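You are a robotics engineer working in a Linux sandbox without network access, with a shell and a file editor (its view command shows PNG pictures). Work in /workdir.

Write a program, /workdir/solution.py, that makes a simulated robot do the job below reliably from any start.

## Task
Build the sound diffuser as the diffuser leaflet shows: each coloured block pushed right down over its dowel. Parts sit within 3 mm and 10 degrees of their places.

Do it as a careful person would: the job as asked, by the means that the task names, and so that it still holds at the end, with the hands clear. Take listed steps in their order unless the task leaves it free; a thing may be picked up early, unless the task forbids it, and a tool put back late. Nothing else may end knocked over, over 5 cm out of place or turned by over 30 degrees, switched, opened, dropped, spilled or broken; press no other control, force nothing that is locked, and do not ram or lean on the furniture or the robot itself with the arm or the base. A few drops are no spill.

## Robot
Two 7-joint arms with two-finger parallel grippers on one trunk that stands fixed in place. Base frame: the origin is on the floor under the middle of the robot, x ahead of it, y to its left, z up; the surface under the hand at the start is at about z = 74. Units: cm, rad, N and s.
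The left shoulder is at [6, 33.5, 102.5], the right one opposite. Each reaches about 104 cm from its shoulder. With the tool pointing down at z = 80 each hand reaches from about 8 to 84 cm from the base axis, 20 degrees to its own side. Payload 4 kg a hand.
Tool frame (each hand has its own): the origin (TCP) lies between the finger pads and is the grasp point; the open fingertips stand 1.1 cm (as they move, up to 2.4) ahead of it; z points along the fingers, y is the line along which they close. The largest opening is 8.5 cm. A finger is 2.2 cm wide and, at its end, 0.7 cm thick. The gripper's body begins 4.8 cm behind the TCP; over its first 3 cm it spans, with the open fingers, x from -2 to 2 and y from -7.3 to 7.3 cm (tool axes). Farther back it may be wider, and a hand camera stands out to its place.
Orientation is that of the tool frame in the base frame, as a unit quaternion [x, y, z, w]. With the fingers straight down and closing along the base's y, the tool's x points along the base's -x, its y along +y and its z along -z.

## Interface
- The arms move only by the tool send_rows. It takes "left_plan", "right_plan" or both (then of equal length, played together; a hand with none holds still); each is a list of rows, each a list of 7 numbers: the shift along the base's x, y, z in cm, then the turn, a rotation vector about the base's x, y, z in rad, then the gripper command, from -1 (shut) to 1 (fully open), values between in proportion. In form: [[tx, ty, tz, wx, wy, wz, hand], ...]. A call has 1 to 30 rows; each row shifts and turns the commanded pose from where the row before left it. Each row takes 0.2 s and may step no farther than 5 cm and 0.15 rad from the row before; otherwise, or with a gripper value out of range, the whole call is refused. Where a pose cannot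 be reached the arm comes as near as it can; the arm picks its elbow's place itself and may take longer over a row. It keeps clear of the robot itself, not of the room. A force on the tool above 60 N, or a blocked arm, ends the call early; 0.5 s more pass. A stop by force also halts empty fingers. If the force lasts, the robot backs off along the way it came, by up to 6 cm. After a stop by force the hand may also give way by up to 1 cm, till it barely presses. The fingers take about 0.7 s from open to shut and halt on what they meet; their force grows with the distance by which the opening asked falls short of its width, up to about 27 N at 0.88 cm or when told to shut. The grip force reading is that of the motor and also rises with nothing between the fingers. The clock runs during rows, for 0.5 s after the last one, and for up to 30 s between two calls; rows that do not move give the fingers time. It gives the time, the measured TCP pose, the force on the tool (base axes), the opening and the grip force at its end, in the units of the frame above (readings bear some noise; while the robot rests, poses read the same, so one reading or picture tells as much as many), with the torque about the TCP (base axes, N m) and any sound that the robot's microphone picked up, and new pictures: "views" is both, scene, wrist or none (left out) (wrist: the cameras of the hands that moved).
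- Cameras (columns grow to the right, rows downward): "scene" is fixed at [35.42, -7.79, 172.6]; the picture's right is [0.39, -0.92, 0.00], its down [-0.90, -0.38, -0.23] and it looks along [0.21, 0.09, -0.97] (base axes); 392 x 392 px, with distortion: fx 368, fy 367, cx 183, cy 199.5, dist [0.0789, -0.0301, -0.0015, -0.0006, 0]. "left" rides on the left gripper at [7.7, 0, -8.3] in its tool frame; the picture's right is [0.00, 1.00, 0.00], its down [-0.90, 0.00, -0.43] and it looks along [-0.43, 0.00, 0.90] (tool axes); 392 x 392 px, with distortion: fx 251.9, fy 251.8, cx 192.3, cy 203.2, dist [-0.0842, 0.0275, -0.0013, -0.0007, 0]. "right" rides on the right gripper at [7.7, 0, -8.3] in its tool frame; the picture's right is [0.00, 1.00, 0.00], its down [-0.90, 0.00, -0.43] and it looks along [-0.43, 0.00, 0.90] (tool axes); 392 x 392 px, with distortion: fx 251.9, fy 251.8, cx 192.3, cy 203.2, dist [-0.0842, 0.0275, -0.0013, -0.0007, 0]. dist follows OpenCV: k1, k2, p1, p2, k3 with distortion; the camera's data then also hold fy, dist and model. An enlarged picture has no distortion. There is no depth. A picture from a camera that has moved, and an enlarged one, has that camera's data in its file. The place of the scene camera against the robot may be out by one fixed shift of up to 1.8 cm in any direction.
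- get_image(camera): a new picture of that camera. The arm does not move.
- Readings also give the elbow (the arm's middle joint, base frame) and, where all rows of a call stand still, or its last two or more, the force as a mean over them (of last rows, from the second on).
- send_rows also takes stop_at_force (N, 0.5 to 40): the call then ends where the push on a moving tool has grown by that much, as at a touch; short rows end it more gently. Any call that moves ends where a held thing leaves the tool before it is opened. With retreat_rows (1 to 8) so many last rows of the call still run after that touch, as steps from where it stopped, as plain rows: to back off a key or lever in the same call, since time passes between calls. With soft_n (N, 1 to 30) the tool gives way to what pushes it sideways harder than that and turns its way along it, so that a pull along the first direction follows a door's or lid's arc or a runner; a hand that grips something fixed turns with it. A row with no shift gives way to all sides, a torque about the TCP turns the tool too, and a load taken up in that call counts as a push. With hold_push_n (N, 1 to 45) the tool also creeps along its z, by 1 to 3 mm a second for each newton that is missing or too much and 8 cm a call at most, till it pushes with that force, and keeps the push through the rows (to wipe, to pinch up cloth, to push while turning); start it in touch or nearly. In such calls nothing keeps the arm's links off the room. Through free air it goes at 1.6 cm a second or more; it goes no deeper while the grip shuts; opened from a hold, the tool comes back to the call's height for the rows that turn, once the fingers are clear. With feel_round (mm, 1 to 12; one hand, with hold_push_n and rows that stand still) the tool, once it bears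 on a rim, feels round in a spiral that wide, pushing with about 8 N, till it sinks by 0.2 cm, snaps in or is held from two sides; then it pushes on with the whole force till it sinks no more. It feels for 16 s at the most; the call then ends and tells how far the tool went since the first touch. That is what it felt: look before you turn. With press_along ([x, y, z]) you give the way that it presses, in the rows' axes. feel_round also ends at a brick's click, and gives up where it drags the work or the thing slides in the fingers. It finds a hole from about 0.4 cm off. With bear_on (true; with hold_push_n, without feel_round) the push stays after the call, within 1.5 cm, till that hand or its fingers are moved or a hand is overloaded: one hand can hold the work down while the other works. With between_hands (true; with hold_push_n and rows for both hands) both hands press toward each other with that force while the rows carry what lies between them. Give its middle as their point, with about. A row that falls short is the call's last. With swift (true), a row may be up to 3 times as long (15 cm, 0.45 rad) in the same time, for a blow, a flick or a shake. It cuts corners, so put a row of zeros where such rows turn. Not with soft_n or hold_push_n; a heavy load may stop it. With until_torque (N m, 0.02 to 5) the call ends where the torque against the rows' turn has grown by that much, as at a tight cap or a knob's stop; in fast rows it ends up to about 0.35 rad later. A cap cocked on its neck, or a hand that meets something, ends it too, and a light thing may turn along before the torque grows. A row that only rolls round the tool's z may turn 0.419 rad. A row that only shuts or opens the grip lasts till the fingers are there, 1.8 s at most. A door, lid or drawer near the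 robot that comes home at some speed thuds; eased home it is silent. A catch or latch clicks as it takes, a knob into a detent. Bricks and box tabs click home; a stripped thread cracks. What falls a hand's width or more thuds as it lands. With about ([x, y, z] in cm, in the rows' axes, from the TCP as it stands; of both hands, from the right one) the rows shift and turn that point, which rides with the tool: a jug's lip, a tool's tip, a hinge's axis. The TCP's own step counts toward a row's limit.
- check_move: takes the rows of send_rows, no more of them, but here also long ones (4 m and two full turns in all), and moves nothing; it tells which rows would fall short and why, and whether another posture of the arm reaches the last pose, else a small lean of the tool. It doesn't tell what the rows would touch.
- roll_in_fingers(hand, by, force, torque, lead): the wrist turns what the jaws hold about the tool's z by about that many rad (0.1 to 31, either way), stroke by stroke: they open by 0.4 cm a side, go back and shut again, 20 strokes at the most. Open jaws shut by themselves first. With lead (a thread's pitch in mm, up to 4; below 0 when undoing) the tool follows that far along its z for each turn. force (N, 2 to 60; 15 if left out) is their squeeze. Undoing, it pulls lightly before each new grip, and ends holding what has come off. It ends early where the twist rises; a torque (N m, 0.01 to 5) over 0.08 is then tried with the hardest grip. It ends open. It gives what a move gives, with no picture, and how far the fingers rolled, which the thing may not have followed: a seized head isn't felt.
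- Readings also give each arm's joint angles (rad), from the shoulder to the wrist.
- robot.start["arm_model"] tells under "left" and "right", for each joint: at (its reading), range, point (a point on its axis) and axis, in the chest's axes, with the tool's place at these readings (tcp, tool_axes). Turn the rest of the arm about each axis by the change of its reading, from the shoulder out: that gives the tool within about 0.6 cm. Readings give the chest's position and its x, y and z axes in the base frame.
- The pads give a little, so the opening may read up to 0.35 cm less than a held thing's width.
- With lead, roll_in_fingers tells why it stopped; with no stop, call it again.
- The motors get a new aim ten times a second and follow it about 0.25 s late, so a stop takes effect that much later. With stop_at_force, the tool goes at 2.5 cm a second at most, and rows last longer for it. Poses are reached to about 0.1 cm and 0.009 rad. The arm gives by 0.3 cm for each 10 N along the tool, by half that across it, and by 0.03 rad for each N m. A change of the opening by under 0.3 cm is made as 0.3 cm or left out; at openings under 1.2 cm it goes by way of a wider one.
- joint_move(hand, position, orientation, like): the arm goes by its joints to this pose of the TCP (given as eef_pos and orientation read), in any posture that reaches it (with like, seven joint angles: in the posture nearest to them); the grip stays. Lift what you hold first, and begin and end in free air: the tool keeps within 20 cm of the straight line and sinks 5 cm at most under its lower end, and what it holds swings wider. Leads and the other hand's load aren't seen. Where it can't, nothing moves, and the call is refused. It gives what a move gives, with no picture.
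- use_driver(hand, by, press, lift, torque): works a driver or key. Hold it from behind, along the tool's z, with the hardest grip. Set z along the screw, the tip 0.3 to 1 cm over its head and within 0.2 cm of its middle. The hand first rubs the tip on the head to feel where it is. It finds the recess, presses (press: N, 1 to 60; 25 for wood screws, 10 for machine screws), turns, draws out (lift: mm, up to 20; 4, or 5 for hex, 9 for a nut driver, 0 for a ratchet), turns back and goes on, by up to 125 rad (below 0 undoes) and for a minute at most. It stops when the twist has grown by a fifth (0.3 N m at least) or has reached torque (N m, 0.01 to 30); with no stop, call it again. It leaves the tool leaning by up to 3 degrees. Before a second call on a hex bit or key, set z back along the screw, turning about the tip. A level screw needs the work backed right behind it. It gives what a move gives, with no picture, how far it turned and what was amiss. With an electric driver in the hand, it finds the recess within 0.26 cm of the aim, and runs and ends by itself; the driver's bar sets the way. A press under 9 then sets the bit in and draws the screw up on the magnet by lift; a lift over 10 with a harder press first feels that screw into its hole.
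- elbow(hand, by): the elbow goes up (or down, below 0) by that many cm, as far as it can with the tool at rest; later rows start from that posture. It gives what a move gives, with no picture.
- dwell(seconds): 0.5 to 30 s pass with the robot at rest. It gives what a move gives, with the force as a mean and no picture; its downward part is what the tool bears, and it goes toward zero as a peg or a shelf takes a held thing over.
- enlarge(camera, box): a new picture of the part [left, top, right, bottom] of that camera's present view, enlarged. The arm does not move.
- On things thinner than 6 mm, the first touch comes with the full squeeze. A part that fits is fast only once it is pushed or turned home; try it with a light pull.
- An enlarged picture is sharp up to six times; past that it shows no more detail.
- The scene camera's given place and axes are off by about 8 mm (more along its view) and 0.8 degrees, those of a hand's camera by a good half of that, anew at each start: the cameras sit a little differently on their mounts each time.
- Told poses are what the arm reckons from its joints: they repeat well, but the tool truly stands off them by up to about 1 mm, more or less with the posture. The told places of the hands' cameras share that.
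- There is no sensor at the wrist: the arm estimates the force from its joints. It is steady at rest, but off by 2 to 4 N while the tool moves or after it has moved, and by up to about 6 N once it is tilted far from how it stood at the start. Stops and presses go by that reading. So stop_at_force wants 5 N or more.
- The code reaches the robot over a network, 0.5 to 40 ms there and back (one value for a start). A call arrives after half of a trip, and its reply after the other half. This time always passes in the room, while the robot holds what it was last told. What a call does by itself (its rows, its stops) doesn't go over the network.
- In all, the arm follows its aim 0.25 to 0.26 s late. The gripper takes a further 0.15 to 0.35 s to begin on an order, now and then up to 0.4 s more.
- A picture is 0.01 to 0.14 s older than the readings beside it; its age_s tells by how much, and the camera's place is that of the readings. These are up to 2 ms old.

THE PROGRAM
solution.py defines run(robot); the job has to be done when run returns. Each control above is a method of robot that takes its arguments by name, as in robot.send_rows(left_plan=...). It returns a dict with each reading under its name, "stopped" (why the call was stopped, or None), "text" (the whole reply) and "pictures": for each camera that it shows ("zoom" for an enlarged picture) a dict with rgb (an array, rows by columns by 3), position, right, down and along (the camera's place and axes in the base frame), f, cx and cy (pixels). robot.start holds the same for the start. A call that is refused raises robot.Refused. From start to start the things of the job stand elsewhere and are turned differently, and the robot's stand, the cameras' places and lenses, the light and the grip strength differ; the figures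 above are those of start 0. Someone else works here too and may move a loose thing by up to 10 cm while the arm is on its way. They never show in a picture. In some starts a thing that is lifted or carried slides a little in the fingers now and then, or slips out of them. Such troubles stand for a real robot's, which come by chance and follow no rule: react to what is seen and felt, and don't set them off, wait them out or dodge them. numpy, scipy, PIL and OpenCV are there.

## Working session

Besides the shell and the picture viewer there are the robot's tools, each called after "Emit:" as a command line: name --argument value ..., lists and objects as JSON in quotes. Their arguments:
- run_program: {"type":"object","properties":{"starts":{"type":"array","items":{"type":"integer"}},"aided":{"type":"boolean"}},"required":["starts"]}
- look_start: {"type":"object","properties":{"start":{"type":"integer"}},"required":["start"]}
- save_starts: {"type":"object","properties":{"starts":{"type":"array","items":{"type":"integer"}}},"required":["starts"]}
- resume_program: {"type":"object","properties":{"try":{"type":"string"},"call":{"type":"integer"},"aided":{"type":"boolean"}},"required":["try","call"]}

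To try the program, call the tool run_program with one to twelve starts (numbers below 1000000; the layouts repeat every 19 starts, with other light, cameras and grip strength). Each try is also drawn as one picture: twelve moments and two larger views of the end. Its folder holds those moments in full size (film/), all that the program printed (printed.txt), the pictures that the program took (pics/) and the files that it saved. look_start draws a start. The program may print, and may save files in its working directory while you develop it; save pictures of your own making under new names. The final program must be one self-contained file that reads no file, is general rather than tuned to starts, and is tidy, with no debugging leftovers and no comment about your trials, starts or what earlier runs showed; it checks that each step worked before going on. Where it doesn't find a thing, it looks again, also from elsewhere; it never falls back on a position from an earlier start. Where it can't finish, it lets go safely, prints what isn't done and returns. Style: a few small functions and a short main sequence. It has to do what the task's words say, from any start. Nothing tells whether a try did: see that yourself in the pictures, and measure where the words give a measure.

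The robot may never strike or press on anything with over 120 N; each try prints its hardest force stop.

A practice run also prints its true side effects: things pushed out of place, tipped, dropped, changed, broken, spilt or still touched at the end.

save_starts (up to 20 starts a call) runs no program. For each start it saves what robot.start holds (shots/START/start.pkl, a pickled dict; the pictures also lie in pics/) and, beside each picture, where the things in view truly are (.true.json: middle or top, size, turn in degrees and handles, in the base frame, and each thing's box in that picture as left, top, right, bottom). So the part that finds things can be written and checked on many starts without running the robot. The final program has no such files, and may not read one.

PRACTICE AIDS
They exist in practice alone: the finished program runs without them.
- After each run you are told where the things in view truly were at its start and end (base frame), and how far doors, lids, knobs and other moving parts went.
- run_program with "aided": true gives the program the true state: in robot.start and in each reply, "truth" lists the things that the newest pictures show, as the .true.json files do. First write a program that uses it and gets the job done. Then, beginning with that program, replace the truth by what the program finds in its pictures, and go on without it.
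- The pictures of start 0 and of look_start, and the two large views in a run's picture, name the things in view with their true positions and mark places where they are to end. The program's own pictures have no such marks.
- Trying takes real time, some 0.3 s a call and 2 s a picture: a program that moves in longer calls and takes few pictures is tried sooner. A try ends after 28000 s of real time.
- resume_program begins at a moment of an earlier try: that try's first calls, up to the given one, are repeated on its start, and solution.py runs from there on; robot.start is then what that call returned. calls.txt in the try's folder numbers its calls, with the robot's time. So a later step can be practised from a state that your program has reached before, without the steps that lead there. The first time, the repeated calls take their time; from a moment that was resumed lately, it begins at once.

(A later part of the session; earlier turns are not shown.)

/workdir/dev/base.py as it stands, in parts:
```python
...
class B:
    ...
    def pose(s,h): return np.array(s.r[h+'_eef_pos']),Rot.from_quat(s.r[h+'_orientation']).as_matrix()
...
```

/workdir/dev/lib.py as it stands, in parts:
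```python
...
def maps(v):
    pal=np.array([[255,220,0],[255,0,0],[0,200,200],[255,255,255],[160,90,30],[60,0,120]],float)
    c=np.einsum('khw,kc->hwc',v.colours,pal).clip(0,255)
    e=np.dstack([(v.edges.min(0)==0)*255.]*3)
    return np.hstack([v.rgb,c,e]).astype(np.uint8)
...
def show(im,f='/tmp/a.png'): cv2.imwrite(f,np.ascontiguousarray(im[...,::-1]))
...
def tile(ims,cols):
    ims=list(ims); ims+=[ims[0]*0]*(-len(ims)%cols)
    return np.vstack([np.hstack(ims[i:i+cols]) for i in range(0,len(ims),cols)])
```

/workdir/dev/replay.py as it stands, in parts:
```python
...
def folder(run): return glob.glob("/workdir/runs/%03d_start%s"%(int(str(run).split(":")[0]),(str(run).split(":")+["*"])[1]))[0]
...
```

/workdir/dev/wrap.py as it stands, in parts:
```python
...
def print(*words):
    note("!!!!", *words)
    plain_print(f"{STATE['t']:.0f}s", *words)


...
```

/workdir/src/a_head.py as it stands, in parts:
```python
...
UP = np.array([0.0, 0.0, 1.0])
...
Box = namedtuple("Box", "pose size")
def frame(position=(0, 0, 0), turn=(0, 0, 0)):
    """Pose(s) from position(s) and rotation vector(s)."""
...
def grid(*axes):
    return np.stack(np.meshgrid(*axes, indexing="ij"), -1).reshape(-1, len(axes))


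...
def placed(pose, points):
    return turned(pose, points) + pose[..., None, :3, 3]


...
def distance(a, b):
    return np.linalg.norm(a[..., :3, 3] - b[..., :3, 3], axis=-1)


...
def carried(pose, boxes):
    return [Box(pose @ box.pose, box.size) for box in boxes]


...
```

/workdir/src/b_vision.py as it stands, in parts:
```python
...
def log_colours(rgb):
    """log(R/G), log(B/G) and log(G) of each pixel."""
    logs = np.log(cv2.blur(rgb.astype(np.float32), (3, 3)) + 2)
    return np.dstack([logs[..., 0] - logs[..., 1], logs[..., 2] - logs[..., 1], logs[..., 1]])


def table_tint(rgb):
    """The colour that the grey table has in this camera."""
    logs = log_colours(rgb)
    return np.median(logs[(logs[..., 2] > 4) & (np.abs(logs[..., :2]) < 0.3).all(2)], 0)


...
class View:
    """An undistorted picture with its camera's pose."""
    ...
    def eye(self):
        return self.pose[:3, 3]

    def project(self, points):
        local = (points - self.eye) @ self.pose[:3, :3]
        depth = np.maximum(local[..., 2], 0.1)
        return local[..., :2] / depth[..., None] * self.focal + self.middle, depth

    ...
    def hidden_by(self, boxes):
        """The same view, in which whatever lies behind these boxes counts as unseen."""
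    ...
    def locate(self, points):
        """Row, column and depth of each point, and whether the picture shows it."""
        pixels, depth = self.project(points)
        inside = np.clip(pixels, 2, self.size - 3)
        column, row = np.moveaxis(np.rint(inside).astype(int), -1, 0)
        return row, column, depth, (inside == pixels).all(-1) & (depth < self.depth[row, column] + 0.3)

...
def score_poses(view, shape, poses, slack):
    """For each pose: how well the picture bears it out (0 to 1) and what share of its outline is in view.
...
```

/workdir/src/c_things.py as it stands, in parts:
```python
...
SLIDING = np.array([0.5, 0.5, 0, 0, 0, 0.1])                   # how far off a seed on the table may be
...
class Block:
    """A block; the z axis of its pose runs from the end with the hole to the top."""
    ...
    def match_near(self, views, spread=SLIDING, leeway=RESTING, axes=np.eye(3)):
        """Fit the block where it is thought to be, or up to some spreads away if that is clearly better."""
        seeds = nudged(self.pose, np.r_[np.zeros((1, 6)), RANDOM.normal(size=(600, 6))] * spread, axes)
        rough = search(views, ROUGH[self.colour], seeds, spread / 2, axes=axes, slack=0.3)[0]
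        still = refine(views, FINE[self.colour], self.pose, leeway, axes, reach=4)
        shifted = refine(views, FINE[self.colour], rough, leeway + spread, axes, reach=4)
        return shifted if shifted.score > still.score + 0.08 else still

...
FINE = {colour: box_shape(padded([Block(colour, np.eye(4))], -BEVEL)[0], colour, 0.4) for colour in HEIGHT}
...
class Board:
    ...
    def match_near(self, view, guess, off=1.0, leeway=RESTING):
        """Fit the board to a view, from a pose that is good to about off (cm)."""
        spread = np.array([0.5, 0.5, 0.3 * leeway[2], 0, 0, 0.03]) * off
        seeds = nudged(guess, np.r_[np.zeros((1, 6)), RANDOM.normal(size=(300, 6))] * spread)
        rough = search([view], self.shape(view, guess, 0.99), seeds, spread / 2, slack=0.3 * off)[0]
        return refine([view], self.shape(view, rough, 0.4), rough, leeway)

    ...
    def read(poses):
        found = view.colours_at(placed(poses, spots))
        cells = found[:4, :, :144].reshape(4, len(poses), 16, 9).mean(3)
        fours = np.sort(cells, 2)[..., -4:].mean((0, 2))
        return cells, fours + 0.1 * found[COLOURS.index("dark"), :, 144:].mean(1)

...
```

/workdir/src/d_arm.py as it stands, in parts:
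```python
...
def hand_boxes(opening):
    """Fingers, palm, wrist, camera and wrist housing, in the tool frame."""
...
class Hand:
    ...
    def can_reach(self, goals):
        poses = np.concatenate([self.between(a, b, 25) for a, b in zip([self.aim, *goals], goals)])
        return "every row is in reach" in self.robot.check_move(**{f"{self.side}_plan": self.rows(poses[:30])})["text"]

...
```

```bash
cd /workdir && awk '$2>440' runs/009_start10/notes.txt | cut -c1-170 | grep -v " cell " | head -90
```

```text
 281  441.4 board [0.008 0.008 0.001] s0.84 v0.70 at [66.33  0.71 75.19] -96.5 | d [-0.07 -0.09 -0.11] tilt0
 281  441.4 MOVE right white (3, 1) 1.7 10
 284  445.0 recheck white [0.04 0.02 0.  ] s0.90 v1.00 at [ 66.31 -31.56  79.01] 9.1 | w [ -9.59 -14.96   0.01] tilt0
 284  445.0 hole white 1 0.035 0.81
 289  452.6    STOP stopped in row 4 (right hand): the held thing left the tool; the commanded pose is now the measured one
 289  452.6 !!!! the white block slipped out of the fingers
 296  458.9 scene board s0.88 v1.00 at [66.3   0.68 75.23] -96.4 | d [-0.1  -0.12 -0.07] tilt0
 299  466.0 board [-0.055  0.026  0.001] s0.74 v1.00 at [66.36  0.77 75.19] -96.4 | d [-0.04 -0.03 -0.11] tilt0
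 301  469.0 found white lean 0 s0.83 v1.00 at [77.18 15.74 79.  ] 16.0 | w [ 0.08 -0.06  0.  ] tilt0
 301  469.0 found white lean 0 s0.80 v1.00 at [ 75.83 -16.77  79.  ] 6.5 | w [-0.07 -0.17 -0.  ] tilt0
 301  469.0 found white lean 0 s0.72 v1.00 at [76.25 22.78 79.  ] 16.5 | w [ 0.05 -0.02  0.  ] tilt0
 301  469.0 found white lean 90 s0.66 v1.00 at [ 65.81 -25.36  76.  ] -18.1 | w [-10.09  -8.76  -3.  ] tilt0
 313  481.2 recheck white [0.01 0.01 0.  ] s0.91 v1.00 at [ 65.82 -25.35  75.99] -147.8 | w [-10.08  -8.75  -3.01] tilt0
 315  486.6 !!!! the right hand did not get where it should: None
 319  489.4 scene board s0.88 v1.00 at [66.3   0.68 75.23] -96.4 | d [-0.1  -0.12 -0.07] tilt0
 322  497.9 board [-0.062  0.035  0.001] s0.76 v1.00 at [66.36  0.77 75.19] -96.4 | d [-0.04 -0.03 -0.11] tilt0
 324  500.8 found white lean 0 s0.83 v1.00 at [77.18 15.74 79.  ] 16.2 | w [ 0.08 -0.06  0.  ] tilt0
 324  500.8 found white lean 0 s0.76 v1.00 at [ 75.84 -16.77  79.  ] 6.4 | w [-0.06 -0.17 -0.  ] tilt0
 324  500.8 found white lean 0 s0.74 v1.00 at [76.25 22.78 79.  ] 16.5 | w [ 0.05 -0.02  0.  ] tilt0
 324  500.8 found white lean 90 s0.64 v1.00 at [ 65.81 -25.37  76.  ] -17.2 | w [-10.09  -8.77  -3.  ] tilt0
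 336  514.4 recheck white [0.02 0.01 0.  ] s0.90 v1.00 at [ 65.83 -25.35  76.  ] -129.3 | w [-10.07  -8.75  -3.  ] tilt0
 338  519.3 !!!! the right hand did not get where it should: None
 342  523.0 scene board s0.88 v1.00 at [66.3   0.68 75.23] -96.4 | d [-0.1  -0.12 -0.07] tilt0
 345  531.5 board [-0.022  0.05   0.001] s0.77 v1.00 at [66.4   0.79 75.17] -96.4 | d [-0.   -0.01 -0.13] tilt0
 347  535.2 found white lean 0 s0.84 v1.00 at [77.17 15.74 79.  ] 16.2 | w [ 0.07 -0.06  0.  ] tilt0
 347  535.2 found white lean 0 s0.78 v1.00 at [ 75.84 -16.77  79.  ] 6.3 | w [-0.06 -0.17 -0.  ] tilt0
 347  535.2 found white lean 0 s0.74 v1.00 at [76.25 22.78 79.  ] 16.6 | w [ 0.05 -0.02  0.  ] tilt0
 347  535.2 found white lean 90 s0.65 v1.00 at [ 65.81 -25.36  76.  ] -13.9 | w [-10.09  -8.76  -3.  ] tilt0
 359  548.0 recheck white [0.02 0.02 0.  ] s0.91 v1.00 at [ 65.83 -25.35  76.  ] -169.0 | w [-10.07  -8.75  -3.  ] tilt0
 362  555.4 end white s0.80 v1.00 at [ 65.82 -25.39  76.03] -13.9 | w [-10.08  -8.79  -2.97] tilt0
 362  555.4 hole white 1 0.055 0.6
 362  555.4 MOVE right white (3, 1) 2.3 10
 365  559.3 recheck white [-0.09  0.08  0.01] s0.87 v1.00 at [ 75.75 -16.69  79.01] 7.0 | w [-0.15 -0.09  0.01] tilt0
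 365  559.3 recheck white [-0.04  0.04  0.  ] s0.83 v0.48 at [ 65.8  -25.31  76.  ] -160.7 | w [-10.1   -8.71  -3.  ] tilt0
 365  559.3 hole white 1 0.072 0.81
 372  569.9 load [-0.038 -0.079 -0.095 -0.004 -0.006  0.001] s0.76 v0.92 at [64.31 -5.43 88.67] -6.6 | w [-0.09 -0.13 -0.03] tilt0
 372  569.9 board [-0.054 -0.103 -0.   ] s0.78 v0.82 at [66.34  0.69 75.2 ] -96.4 | d [-0.06 -0.11 -0.1 ] tilt0
 374  577.7 lowered 0.01 [ 0.069  0.026 -8.472  0.002  0.003 -0.002]
 378  581.8 board [-0.001  0.016  0.   ] s0.84 v0.82 at [66.34  0.7  75.2 ] -96.4 | d [-0.06 -0.1  -0.1 ] tilt0
 378  581.8 MOVE left white (1, 0) 4.0 10
 382  589.0 recheck white [-0.06  0.01 -0.02] s0.83 v1.00 at [77.11 15.75 79.01] 15.1 | w [ 0.01 -0.05  0.01] tilt0
 382  589.0 recheck white [-0.16  0.04 -0.  ] s0.89 v1.00 at [76.09 22.82 79.  ] 16.3 | w [-0.11  0.02  0.  ] tilt0
 382  589.0 hole white 1 0.032 0.82
 389  603.7 load [ 0.12   0.036  0.02   0.006  0.005 -0.001] s0.71 v0.91 at [60.89  3.41 90.98] -6.6 | w [-0.11  0.11  0.08] tilt1
 389  603.7 board [0.042 0.1   0.001] s0.77 v0.62 at [66.38  0.8  75.18] -96.4 | d [-0.02  0.   -0.12] tilt0
 392  613.3 lowered 0.12 [ -0.001  -0.005 -10.688   0.002  -0.001  -0.002]
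 396  617.3 board [-0.025  0.008  0.   ] s0.80 v0.66 at [66.36  0.81 75.2 ] -96.4 | d [-0.04  0.01 -0.1 ] tilt0
 396  617.3 MOVE left white (2, 3) 3.6 20
 399  619.9 recheck white [-0.06  0.07  0.01] s0.90 v1.00 at [77.05 15.82 79.01] 15.5 | w [-0.05  0.02  0.01] tilt0
 399  619.9 hole white 1 0.004 0.73
 406  631.8 load [ 0.057  0.037  0.031  0.004  0.002 -0.002] s0.75 v0.90 at [73.   -2.03 88.55] -6.3 | w [-0.1   0.07  0.05] tilt1
 406  631.8 board [ 0.002  0.045 -0.002] s0.82 v0.48 at [66.36  0.86 75.19] -96.5 | d [-0.04  0.06 -0.11] tilt0
 408  638.7 lowered 1.14 [ 0.018 -0.008 -7.232  0.003  0.003  0.003]
 411  641.4 load [-0.023  0.015  0.008  0.004  0.001 -0.002] s0.74 v0.92 at [73.03 -1.98 88.58] -6.3 | w [-0.07  0.12  0.08] tilt0
 411  641.4 board [0.008 0.015 0.001] s0.83 v0.48 at [66.37  0.87 75.19] -96.5 | d [-0.03  0.07 -0.11] tilt0
 413  648.2 lowered 1.15 [ 0.004  0.011 -7.202  0.001  0.001 -0.002]
 415  667.1 felt 0.01 [ 0.054 -0.379 -8.342 -0.012 -0.019  0.007]
 419  672.7 board [ 0.104 -0.379 -0.019] s0.81 v0.45 at [66.47  0.49 75.18] -97.5 | d [-0.03 -0.01 -0.12] tilt0
 419  672.7 MOVE left white (0, 2) 21.5 65
 420  672.7    CHECK left hand would fall short: row 1, 2, 3, 5, 6, 7, 8, 9, 10 (row 1: joint 4 at its end (1 is at the shoulder); short by 2.5 cm and 0.244 rad; another 
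 420  672.7 MOVE right white None 12.8 90
 424  680.0 recheck white [-0.01 -0.03 -0.  ] s0.92 v1.00 at [ 65.82 -25.37  76.  ] -143.0 | t [ -2.68 -19.27  -2.9 ] tilt0
 431  692.2 load [ 0.268 -0.072  0.049  0.001 -0.009  0.   ] s0.73 v0.92 at [41.81 -8.03 78.46] 7.6 | y [-18.49  -3.03   2.06] tilt0
 436  699.4 MOVE left white (0, 2) 13.4 45
 440  710.4 recheck white [0.1  0.2  0.01] s0.95 v1.00 at [42.1 -7.8 76. ] -22.7 | y [-18.2  -2.8  -0.4] tilt0
 440  710.4 hole white 1 0.043 0.65
 447  725.9 load [ 0.348  0.164 -0.344  0.     0.026  0.   ] s0.78 v0.88 at [69.93  6.19 92.86] -97.4 | t [ 3.93 -0.61 13.96] tilt0
 447  725.9 board [ 0.037 -0.057  0.001] s0.79 v0.47 at [66.51  0.43 75.21] -97.5 | d [ 0.01 -0.07 -0.09] tilt0
 450  735.0 lowered 3.06 [ 0.077 -0.159 -9.514 -0.001 -0.008  0.001]
 453  737.7 load [ 0.009 -0.1    0.738 -0.     0.084  0.   ] s0.89 v0.78 at [70.14  5.65 88.7 ] -97.4 | r [ 0.54  3.55 11.  ] tilt0
 453  737.7 board [ 0.011 -0.009 -0.001] s0.73 v0.57 at [66.52  0.43 75.19] -97.5 | d [ 0.02 -0.07 -0.11] tilt0
 455  739.5 load [-0.015  0.023 -0.001 -0.     0.001  0.   ] s0.81 v0.78 at [70.13  6.22 88.54] -97.8 | y [-4.07  0.52 12.14] tilt0
 455  739.5 board [ 0.007 -0.007  0.001] s0.73 v0.64 at [66.53  0.42 75.2 ] -97.5 | d [ 0.03 -0.08 -0.1 ] tilt0
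 457  746.2 lowered 1.43 [ 0.003 -0.079 -6.957 -0.001  0.001  0.001]
 458  763.3    STOP stopped in row 2 (left hand): it sank and bears again, or is held from two sides; the commanded pose is now th
 459  764.7 felt -0.04 [-0.157 -0.309 -8.427 -0.045 -0.01   0.009]
 463  768.9 board [ 0.089 -0.06  -0.007] s0.72 v0.67 at [66.62  0.36 75.22] -97.8 | d [ 0.02 -0.04 -0.08] tilt0
 476  788.9 !!!! the diffuser is built
```

```bash
cd /workdir && for d in runs/009_*; do echo "$d $(grep mount $d/notes.txt | awk '{printf "%s/%s ", $(NF-1), $NF}'): $(grep -E "MOVE|lowered|felt" $d/notes.txt | awk '{ if ($3=="MOVE") printf " %s%s", substr($4,1,1), substr($5,1,1); else if ($3=="felt") printf "F%s", $4; else if ($4>0.2) printf "(%s)", $4}' | cut -c1-260)"; done; cat > /tmp/h.py <<'EOF'
exec(open('/workdir/dev/lib.py').read())
log=pickle.load(open(folder('9:7')+'/log.pkl','rb')); tint=table_tint(log[0][2]['pictures']['left']['rgb'])
ims=[maps(View(log[n][2]['pictures']['left'],tint)) for n in (158,173,176,179,182) if 'left' in log[n][2].get('pictures',{})]
show(np.vstack(ims[:3]))
EOF
python /tmp/h.py
```

```text
runs/009_start10 1.1/0.38 3.3/0.68 :  ry ry ry ry ly(1.2)(1.2)F0.04 lr rr rr lr lt rt lt rt rw rw lw lw(1.14)(1.15)F0.01 lw rw lw(3.06)(1.43)F-0.04
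runs/009_start11 1.3/0.4 2.1/0.52 :  ry ry ry ry lr lr rr rr rt rt lt rt rw rw lw(1.19) lw
runs/009_start12 1.4/0.48 0.8/0.32 :  ly ly ry(1.16) ry rr rr(1.18) rr(1.22)(1.1)F-0.03 lr lt rt rt(1.15)(1.16)F0.03 rt rt(1.51)(1.16)F0.04 rw lw rw rw
runs/009_start3 1.4/0.37 1.9/0.41 :  ry ry ry ly rt ry rr rr rr rr rt rt lt rt lw lw lw rw rw
runs/009_start4 1.2/0.39 1.4/0.46 :  ly ry ry ry rr(1.11) rr rr(1.13) lr rt rt lt lt lt rw(1.22) rw lw lw
runs/009_start6 1.7/0.63 0.9/0.4 :  ry ry ry ry(1.11) rr rr rr lr lt rt rt lt rw rw lw lw
runs/009_start7 1.2/0.3 0.7/0.29 :  ry ly ly ry ry rr lr lr lr lr lr lr lr lr lr lr lr lr lr
runs/009_start8 1.1/0.44 2.0/0.58 :  ly ly ly ry rr rr lr lr lt lt rt rt rw(1.18) lw lw rw
```

View /tmp/a.png

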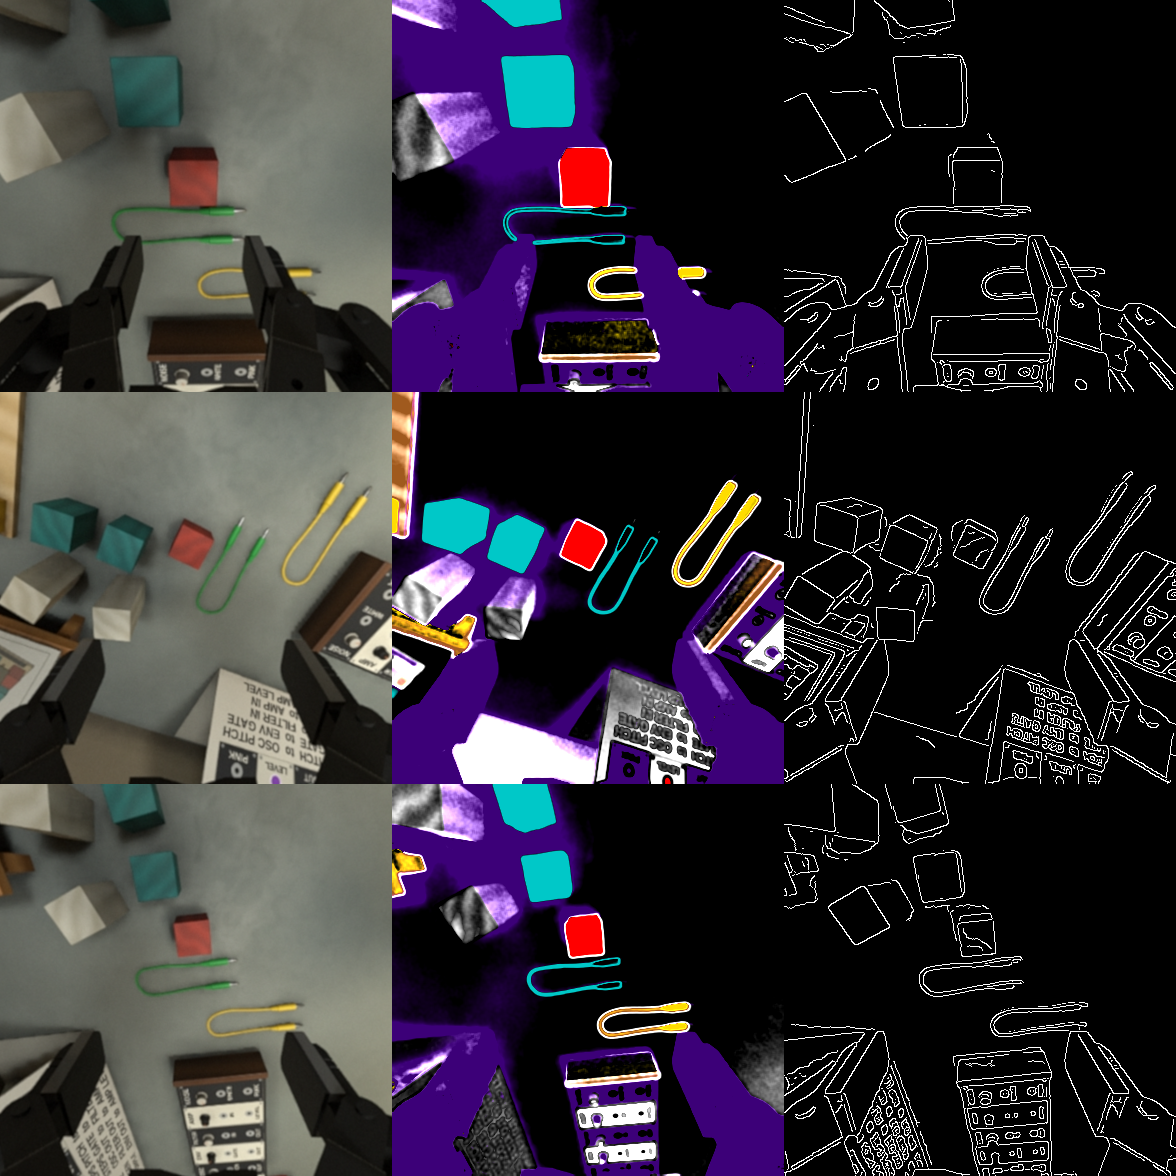

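```bash
cd /workdir && cat > dev/col3.py <<'EOF'
# colours of white blocks' faces and of the bare table, per run and camera, from true poses
exec(open('/workdir/dev/lib.py').read())
for d in sorted(glob.glob('/workdir/runs/00[789]_*')):
    log=pickle.load(open(d+'/log.pkl','rb')); out=[]
    for cam in ('scene','left','right'):
        tint=table_tint(log[0][2]['pictures'][cam]['rgb']); W=[];T=[];n=0
        for name,a,r in log[:400]:
            if cam not in r.get('pictures',{}) or not r.get('truth'): continue
            n+=1
            if cam!='scene' and n%2: continue
            v=View(r['pictures'][cam],tint); L=log_colours(v.rgb)-tint
            bs=[(t['name'].split()[0],Box(frame(t['centre'],np.radians(t['yaw'])*UP),np.array(t['size']))) for t in r['truth'] if 'block' in t['name'] and t['tilt']<3]
            bd=[Box(frame([*t['centre'][:2],76]),np.array([27,27,4])) for t in r['truth'] if 'board' in t['name']]
            if cam!='scene':
                hp=frame(r[cam+'_eef_pos'],Rotation.from_quat(r[cam+'_orientation']).as_rotvec()); v=v.hidden_by(carried(hp,hand_boxes(r[cam+'_opening'])))
            v=v.hidden_by([b for c,b in bs])
            for c,b in bs:
                if c=='white' and b.pose[2,3]<81:
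                    P=placed(b.pose,np.c_[grid([-1,0,1],[-1,0,1]),np.full(9,5.8)]); P0=P-0.8*UP; row,col,_,sh=v.locate(P0); sh=v.locate(P)[3]
                    if sh.all(): W.append(np.median(L[row,col],0))
            row,col,_,sh=v.hidden_by(bd).locate(grid(np.arange(30,80,3.),np.arange(-35,30,3.),[74])); T+=list(L[row,col][sh])
        W,T=np.array(W).reshape(-1,3),np.array(T)
        if len(W): out.append(f"{cam[0]}: W r-b {np.percentile(W[:,0]-W[:,1],[5,50]).round(2)} l {np.percentile(W[:,2],[5,50]).round(1)} T r-b {np.percentile(T[:,0]-T[:,1],[10,50,90]).round(2)}")
    print(d[-10:],' | '.join(out),flush=True)
EOF
python dev/col3.py; cat > /tmp/h.py <<'EOF'
exec(open('/workdir/dev/lib.py').read())
ims=[]
for s in range(19):
    p=pickle.load(open(f'/workdir/shots/{s}/start.pkl','rb'))['pictures']['scene']; v=View(p,table_tint(p['rgb'])); im=(v.rgb*140/np.median(v.rgb)*0.8).clip(0,255).astype(np.uint8)
    cv2.polylines(im,[v.project(np.array([[29,-37,74],[67,-37,74],[67,37,74],[29,37,74]]))[0].astype(np.int32)],True,(0,255,0))
    ims.append(im[60:360,30:370])
show(tile(ims,5))
EOF
python /tmp/h.py
```

```text
007_start0 s: W r-b [0.05 0.07] l [0.5 0.5] T r-b [-0.04 -0.    0.03] | l: W r-b [0.09 0.26] l [-0.4 -0.2] T r-b [-0.06 -0.03  0.02] | r: W r-b [0.11 0.11] l [0.5 0.6] T r-b [-0.03  0.02  0.11]
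008_start1 s: W r-b [0.04 0.06] l [0.5 0.6] T r-b [-0.04 -0.02  0.02] | l: W r-b [0.03 0.06] l [0.4 0.5] T r-b [-0.06 -0.03  0.01] | r: W r-b [0.09 0.28] l [-0.4 -0.2] T r-b [-0.03 -0.01  0.04]
08_start14 s: W r-b [0.04 0.07] l [0.4 0.5] T r-b [-0.03  0.01  0.04] | l: W r-b [0.06 0.09] l [-0.3  0.5] T r-b [-0.05 -0.02  0.02] | r: W r-b [0.15 0.16] l [0.1 0.1] T r-b [-0.06 -0.03  0.03]
008_start2 s: W r-b [0.07 0.08] l [0.5 0.5] T r-b [-0.05 -0.01  0.03] | l: W r-b [0.08 0.08] l [0.5 0.5] T r-b [-0.07 -0.03  0.02]
008_start3 s: W r-b [0.07 0.09] l [0.2 0.4] T r-b [-0.03  0.    0.02]
008_start5 s: W r-b [-0.02  0.05] l [-0.   0.5] T r-b [-0.05 -0.02  0.02] | l: W r-b [0.06 0.18] l [-0.4  0.1] T r-b [-0.06 -0.03  0.03] | r: W r-b [0.08 0.15] l [0.  0.4] T r-b [-0.04 -0.01  0.07]
008_start9 s: W r-b [0.07 0.1 ] l [0.3 0.6] T r-b [-0.05 -0.03  0.  ] | l: W r-b [0.03 0.08] l [0.2 0.3] T r-b [-0.07 -0.04  0.01] | r: W r-b [0.13 0.17] l [-0.6  0.4] T r-b [-0.03 -0.01  0.03]
09_start10 s: W r-b [0.03 0.04] l [0.3 0.4] T r-b [-0.03 -0.01  0.02] | l: W r-b [0.03 0.07] l [-0.1  0.5] T r-b [-0.04 -0.01  0.02] | r: W r-b [0.04 0.06] l [0.6 0.7] T r-b [-0.04 -0.01  0.05]
09_start11 s: W r-b [0.05 0.07] l [0.3 0.5] T r-b [-0.05 -0.01  0.03] | l: W r-b [0.05 0.08] l [-0.2  0.4] T r-b [-0.04 -0.02  0.01] | r: W r-b [0.11 0.14] l [0.1 0.6] T r-b [-0.02  0.01  0.06]
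09_start12 s: W r-b [0.05 0.05] l [0.3 0.4] T r-b [-0.04 -0.01  0.03] | l: W r-b [0.06 0.14] l [-0.5  0.3] T r-b [-0.05 -0.02  0.03] | r: W r-b [0.02 0.07] l [-0.1  0.6] T r-b [-0.05 -0.01  0.02]
009_start3 s: W r-b [0.07 0.09] l [0.2 0.4] T r-b [-0.03  0.01  0.04] | l: W r-b [0.01 0.12] l [-0.4  0.1] T r-b [-0.11 -0.06 -0.02] | r: W r-b [0.08 0.11] l [-0.1  0.5] T r-b [-0.03  0.02  0.07]
009_start4 s: W r-b [0.06 0.08] l [0.4 0.4] T r-b [-0.05 -0.    0.03] | l: W r-b [0.06 0.1 ] l [-0.1  0.2] T r-b [-0.05 -0.02  0.02] | r: W r-b [0.12 0.13] l [0.3 0.6] T r-b [-0.03  0.01  0.09]
009_start6 s: W r-b [0.07 0.07] l [0.5 0.5] T r-b [-0.04 -0.    0.02] | l: W r-b [0.09 0.12] l [-0.1  0.4] T r-b [-0.04 -0.02  0.02] | r: W r-b [0.1  0.14] l [-0.   0.4] T r-b [-0.04 -0.    0.04]
009_start7 s: W r-b [0.07 0.09] l [0.5 0.5] T r-b [-0.04 -0.    0.03] | l: W r-b [0.05 0.07] l [0.  0.2] T r-b [-0.06 -0.02  0.02] | r: W r-b [0.08 0.09] l [0.4 0.5] T r-b [-0.03  0.    0.03]
009_start8 s: W r-b [0.07 0.08] l [0.6 0.6] T r-b [-0.04 -0.01  0.02] | l: W r-b [0.08 0.1 ] l [-0.5  0.4] T r-b [-0.04 -0.02  0.01] | r: W r-b [0.11 0.15] l [-0.1  0.5] T r-b [-0.02  0.    0.04]
```

View /tmp/a.png

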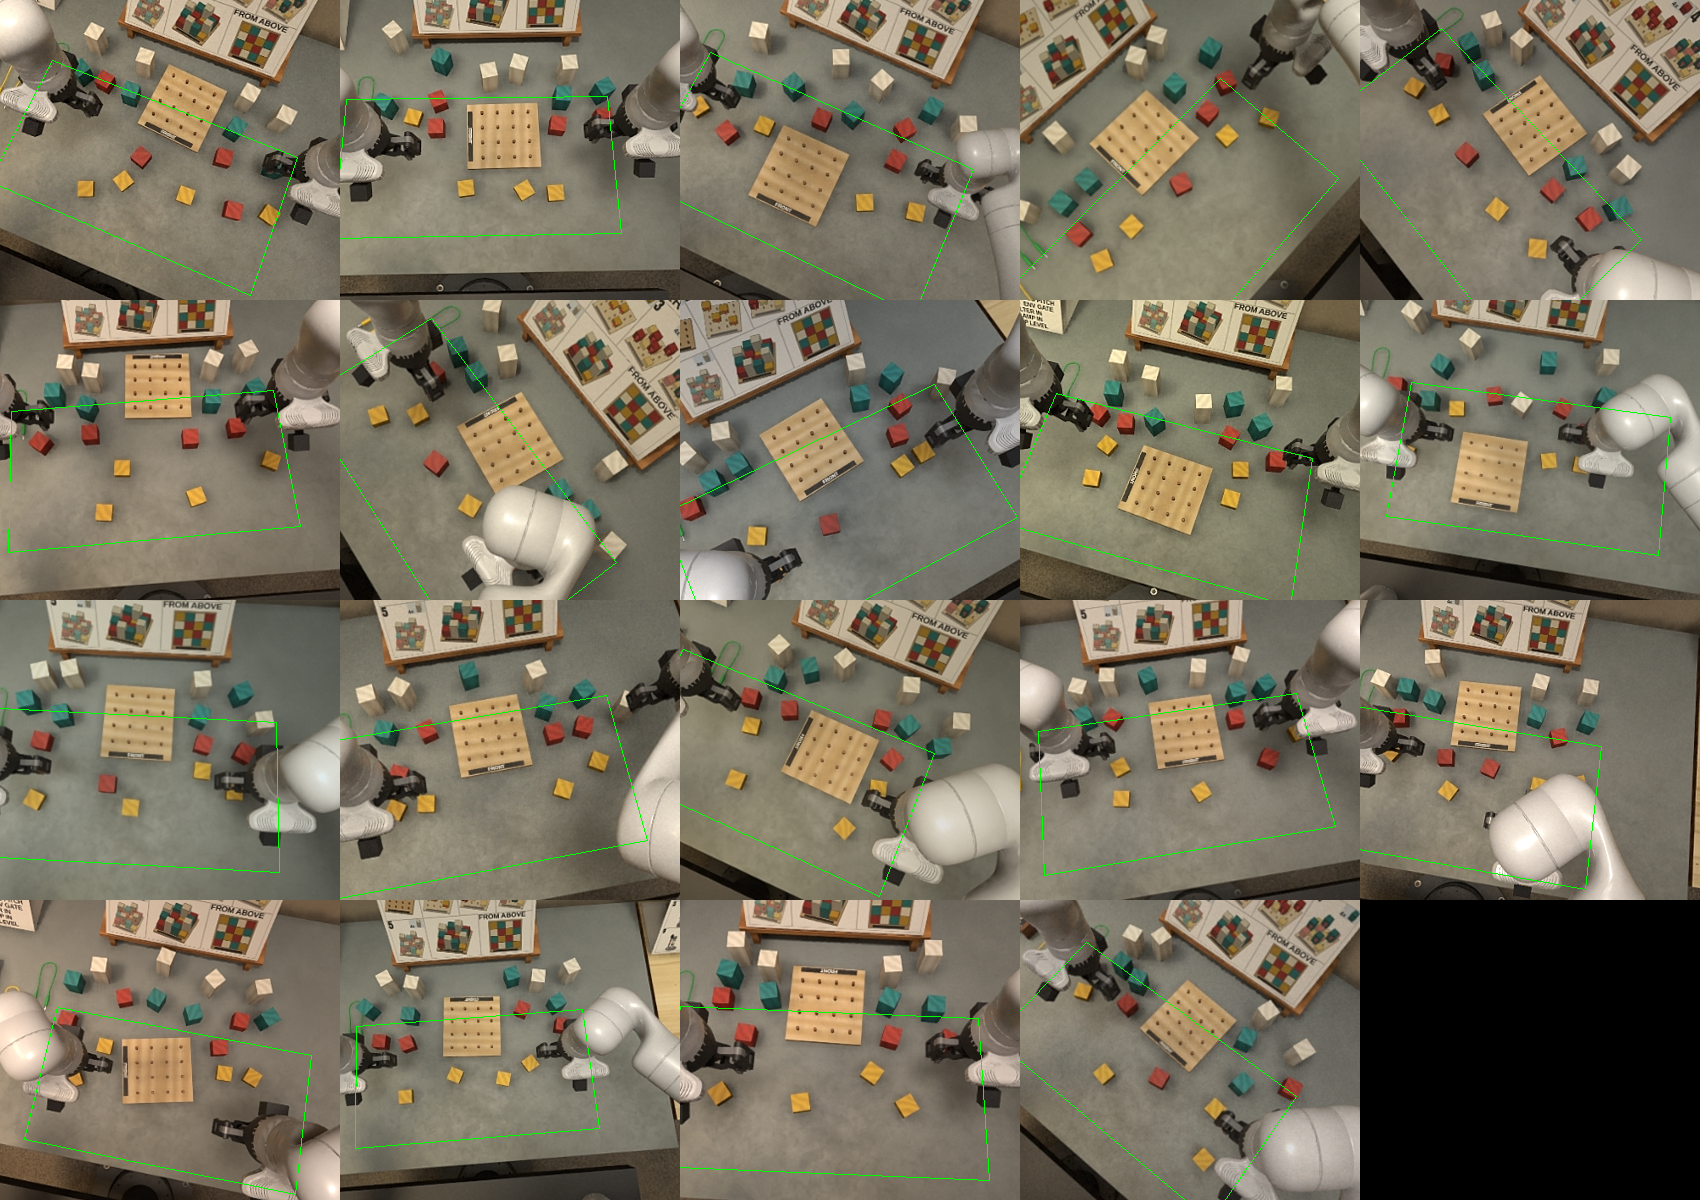

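```bash
cd /workdir && grep -E " board |lowered|felt|MOVE|STOP|load" runs/009_start10/notes.txt | awk '$2>150 && $2<225' | cut -c1-150; grep -A5 -B4 felt runs/009_start12/notes.txt | cut -c1-140 | grep -v -E "recheck|hole|cell"
```

```text
 115  164.2 load [-0.044 -0.088  0.006 -0.001 -0.021  0.001] s0.78 v0.88 at [69.22 -3.76 82.54] -1.0 | y [-0.08 -0.06  0.04] tilt1
 115  164.2 board [-0.03   0.041  0.001] s0.90 v0.71 at [66.38 -1.46 75.19] -91.1 | d [-0.12 -0.06 -0.11] tilt0
 117  170.3 lowered -0.01 [ 0.014 -0.026 -6.029  0.    -0.011 -0.002]
 121  174.5 board [ 0.008 -0.051 -0.001] s0.81 v0.81 at [66.39 -1.51 75.17] -91.1 | d [-0.11 -0.11 -0.13] tilt0
 121  174.5 MOVE left yellow (0, 3) 3.5 10
 132  193.5 load [ 0.037  0.096  0.003 -0.     0.007  0.   ] s0.86 v0.88 at [73.44  4.72 82.55] 88.7 | y [-0.06  0.02  0.05] tilt0
 132  193.5 board [0.009 0.136 0.001] s0.94 v0.42 at [66.4  -1.37 75.22] -91.1 | d [-0.1   0.03 -0.08] tilt0
 134  198.8 lowered 1.2 [-0.026  0.019 -4.833  0.    -0.    -0.001]
 136  200.2 load [ 0.002 -0.003  0.02  -0.     0.003  0.   ] s0.80 v0.88 at [73.46  4.76 78.85] 88.8 | y [-0.04  0.06  0.05] tilt1
 136  200.2 board [0.019 0.006 0.002] s0.93 v0.30 at [66.42 -1.37 75.22] -91.0 | d [-0.08  0.03 -0.08] tilt0
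 138  203.1 lowered 1.2 [-0.007  0.067 -1.19   0.001  0.003 -0.003]
 140  222.1 felt 0.04 [ 0.013  0.107 -2.35   0.002 -0.007 -0.001]
 161  224.8 lowered 1.22 [ 0.017 -0.002 -1.537 -0.001 -0.002  0.004]
 164  227.0 load [-0.017  0.061  0.029 -0.002  0.     0.001] s0.85 v0.91 at [ 57.54 -13.81  81.26] 89.0 | r [ 0.04 -0.11 -0.04] tilt1
 164  227.0 board [-0.001  0.021 -0.001] s0.87 v0.63 at [ 55.47 -11.    75.21] 178.9 | d [ 0.07 -0.1  -0.09] tilt0
 166  230.6 lowered 1.1 [-0.008 -0.052 -2.482  0.002 -0.002  0.002]
 168  249.5 felt -0.03 [ 0.012  0.108 -3.612  0.009 -0.005  0.011]
 172  253.7 board [ 0.04   0.211 -0.003] s0.87 v0.80 at [ 55.51 -10.79  75.19] 178.7 | d [ 0.11 -0.09 -0.11] tilt0
 172  253.7 MOVE left red (2, 1) 1.4 0
--
 234  353.9 lowered 1.15 [ 0.041  0.045 -4.821 -0.003 -0.    -0.001]
 237  356.2 load [ 0.027  0.028 -0.015  0.002  0.001  0.001] s0.94 v0.92 at [ 57.39 -17.72  84.87] 88.5 | t [-0.01 -0.12 -0.03] tilt1
 237  356.2 board [-0.039  0.023 -0.   ] s0.84 v0.61 at [ 55.49 -10.76  75.22] 178.7 | d [ 0.09 -0.06 -0.08] tilt0
 239  361.4 lowered 1.16 [ 0.088  0.077 -4.789 -0.004  0.001 -0.004]
 241  380.2 felt 0.03 [ 0.028  0.067 -5.919 -0.004  0.007 -0.004]
 245  384.3 board [ 0.115  0.087 -0.023] s0.85 v0.63 at [ 55.6  -10.68  75.19] 177.4 | d [ 0.1  -0.08 -0.11] tilt0
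 245  384.3 MOVE right teal (0, 1) 6.9 20
--
 296  465.8 lowered 1.51 [ 0.117  0.001 -5.876  0.001 -0.001 -0.003]
 299  468.2 load [ 0.002 -0.005  0.069 -0.    -0.029  0.   ] s0.92 v0.88 at [62.1  -9.62 85.22] -2.9 | t [ 0.1  -0.12  0.02] tilt1
 299  468.2 board [ 0.033 -0.044  0.001] s0.88 v0.35 at [ 55.66 -10.7   75.19] 177.4 | d [ 0.16 -0.1  -0.11] tilt0
 301  473.6 lowered 1.16 [-0.029 -0.002 -5.057 -0.001  0.002  0.004]
 303  492.4 felt 0.04 [-0.109  0.148 -6.177  0.006 -0.01   0.008]
 307  496.5 board [ 0.046  0.25  -0.002] s0.89 v0.30 at [ 55.71 -10.45  75.19] 177.2 | d [ 0.21 -0.05 -0.11] tilt0
 307  496.5 MOVE right white (2, 3) 2.6 10
```

```bash
cd /workdir && cat > dev/col4.py <<'EOF'
# true white scores under several definitions of the white class
exec(open('/workdir/dev/lib.py').read())
def within(value, low, high, soft): return np.clip(np.minimum(value - low, high - value) / soft + 0.5, 0, 1)
def white(L,a,soft,k):
    red,blue,light=np.moveaxis(L,2,0); warmth=red-blue+0.18*light
    return within(red-blue+k*np.maximum(light,0),a,9,soft)*within(warmth,-0.02,0.39,0.12)*within(red,-0.05,9,0.08)*within(light,-1.5,9,0.2)
V=[None,(0.07,0.08,0.25),(0.05,0.08,0.2),(0.04,0.08,0.2),(0.03,0.08,0.15),(0.03,0.12,0.2),(0.01,0.12,0.2)]
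S={k:[] for k in V}; tag=[]
for d in sorted(glob.glob('/workdir/runs/00[789]_*')):
    log=pickle.load(open(d+'/log.pkl','rb'))
    for cam in ('scene','left','right'):
        tint=table_tint(log[0][2]['pictures'][cam]['rgb']); n=0
        for name,a,r in log[:400]:
            if cam not in r.get('pictures',{}) or not r.get('truth'): continue
            bs=[Block(t['name'].split()[0],frame(t['centre'],np.radians(t['yaw'])*UP)) for t in r['truth'] if 'block' in t['name'] and t['tilt']<3]
            hp=np.eye(4)
            if cam!='scene': hp=frame(r[cam+'_eef_pos'],Rotation.from_quat(r[cam+'_orientation']).as_rotvec())
            ws=[b for b in bs if b.colour=='white' and b.pose[2,3]<79.5 and (cam=='scene' or np.linalg.norm((b.pose-hp)[:2,3])<14)]
            if not ws: continue
            v=View(r['pictures'][cam],tint); L=log_colours(v.rgb)-tint; c0=v.colours[3].copy()
            if cam!='scene': v=v.hidden_by(carried(hp,hand_boxes(r[cam+'_opening'])))
            for b in ws:
                u=v.hidden_by([k for k in bs if k is not b]); u.colours[3]=white(L,*V[4])
                m=b.match_near([u],SLIDING*(2 if cam=='scene' else 1))
                if m.seen<0.7 or distance(m.pose,b.pose)>2.5: continue
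                tag.append(cam[0]=='s')
                for k in V:
                    u.colours[3]=c0 if k is None else white(L,*k); S[k].append(score_poses(u,FINE['white'],m.pose[None],0.03)[0][0])
tag=np.array(tag)
for k in V: print(k,'scene',np.percentile(np.array(S[k])[tag],[1,5,20,50]).round(2),'hand',np.percentile(np.array(S[k])[~tag],[0,1,5,20,50]).round(2))
print(tag.sum(),(~tag).sum())
EOF
python dev/col4.py
```

```text
None scene [0.67 0.69 0.75 0.81] hand [0.23 0.24 0.43 0.61 0.76]
(0.07, 0.08, 0.25) scene [0.68 0.7  0.75 0.81] hand [0.34 0.35 0.52 0.67 0.79]
(0.05, 0.08, 0.2) scene [0.68 0.7  0.76 0.8 ] hand [0.41 0.42 0.52 0.68 0.79]
(0.04, 0.08, 0.2) scene [0.66 0.69 0.76 0.8 ] hand [0.41 0.43 0.51 0.68 0.79]
(0.03, 0.08, 0.15) scene [0.65 0.69 0.75 0.79] hand [0.4  0.43 0.51 0.66 0.78]
(0.03, 0.12, 0.2) scene [0.63 0.68 0.74 0.79] hand [0.4  0.42 0.51 0.65 0.78]
(0.01, 0.12, 0.2) scene [0.6  0.66 0.73 0.77] hand [0.39 0.42 0.49 0.65 0.77]
412 171
```

```bash
cd /workdir && cat > /tmp/h.py <<'EOF'
exec(open('/workdir/dev/lib.py').read())
log=pickle.load(open(folder('9:10')+'/log.pkl','rb'))
for n in (313,314,315,337,338,419,420):
    name,a,r=log[n]; k=[k for k in a if k.endswith('plan')][0]; side=k[:-5]
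    print(n,name,len(a[k]),np.array(a[k])[:,:6].sum(0).round(2),r.get(side+'_eef_pos'),r.get(side+'_joint angles'),r['text'][:420].replace('\n',' | ') if name=='check_move' or n in(315,) else '')
print([l for l in log[315][2]['text'].splitlines() if 'short' in l or 'reach' in l])
EOF
python /tmp/h.py; grep -h CHECK runs/009*/notes.txt | cut -c1-190 | head -20
```

```text
313 send_rows 1 [0. 0. 0. 0. 0. 0.] [66.21, -31.29, 99.03] [-0.084, 0.778, -0.269, 0.897, 0.183, 1.487, -0.447] 
314 check_move 5 [-2.86 20.53 -7.01 -0.05  0.36  3.18] None None every row is in reach
315 send_rows 23 [-2.86 20.53 -7.01 -0.05  0.35  3.18] [64.25, -18.62, 94.62] [0.297, 1.166, 0.082, 0.251, 0.03, 2.047, 1.419] time_s: 486.6 | left_eef_pos: [36.04, 42.01, 103.0] | left_orientation: [-0.435, 0.9, 0.001, 0.0] | left_force: [-2.2, -0.5, 1.1] | left_ft_torque: [0.11, -0.22, -0.02] | left_opening: 8.52 | left_grasp_force: 0.1 | left_joint angles: [-1.452, 0.248, -1.384, 1.845, 0.258, 1.26, 2.234] | left_elbow: [6.09, 42.8, 143.4] | right_eef_pos: [64.25, -18.62, 94.62] | right_orientation: [0.665, 0.728, -0.162, -0.044] | right_force: [1.0, -0.8, 1.2
337 check_move 5 [-2.84 20.53 -7.   -0.05  0.36  3.18] None None every row is in reach
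338 send_rows 23 [-2.84 20.53 -7.   -0.05  0.35  3.18] [64.25, -18.26, 94.52] [0.318, 1.168, 0.169, 0.248, -0.035, 2.047, 1.471] 
419 send_rows 1 [0. 0. 0. 0. 0. 0.] [72.58, -2.4, 91.74] [0.293, 1.077, -0.855, 0.801, 1.0, 1.22, 2.321] 
420 check_move 10 [-2.25 10.46 -6.59 -0.54  1.61  4.66] None None left hand would fall short: row 1, 2, 3, 5, 6, 7, 8, 9, 10 (row 1: joint 4 at its end (1 is at the shoulder); short by 2.5 cm and 0.244 rad; another posture of the arm reaches the last pose)
['right hand out of reach, approached as far as the arm can: row 15 (row 15: joint 6 at its end (1 is at the shoulder); short by 0.7 cm and 0.087 rad)']
 420  672.7    CHECK left hand would fall short: row 1, 2, 3, 5, 6, 7, 8, 9, 10 (row 1: joint 4 at its end (1 is at the shoulder); short by 2.5 cm and 0.244 rad; another posture of the arm r
```

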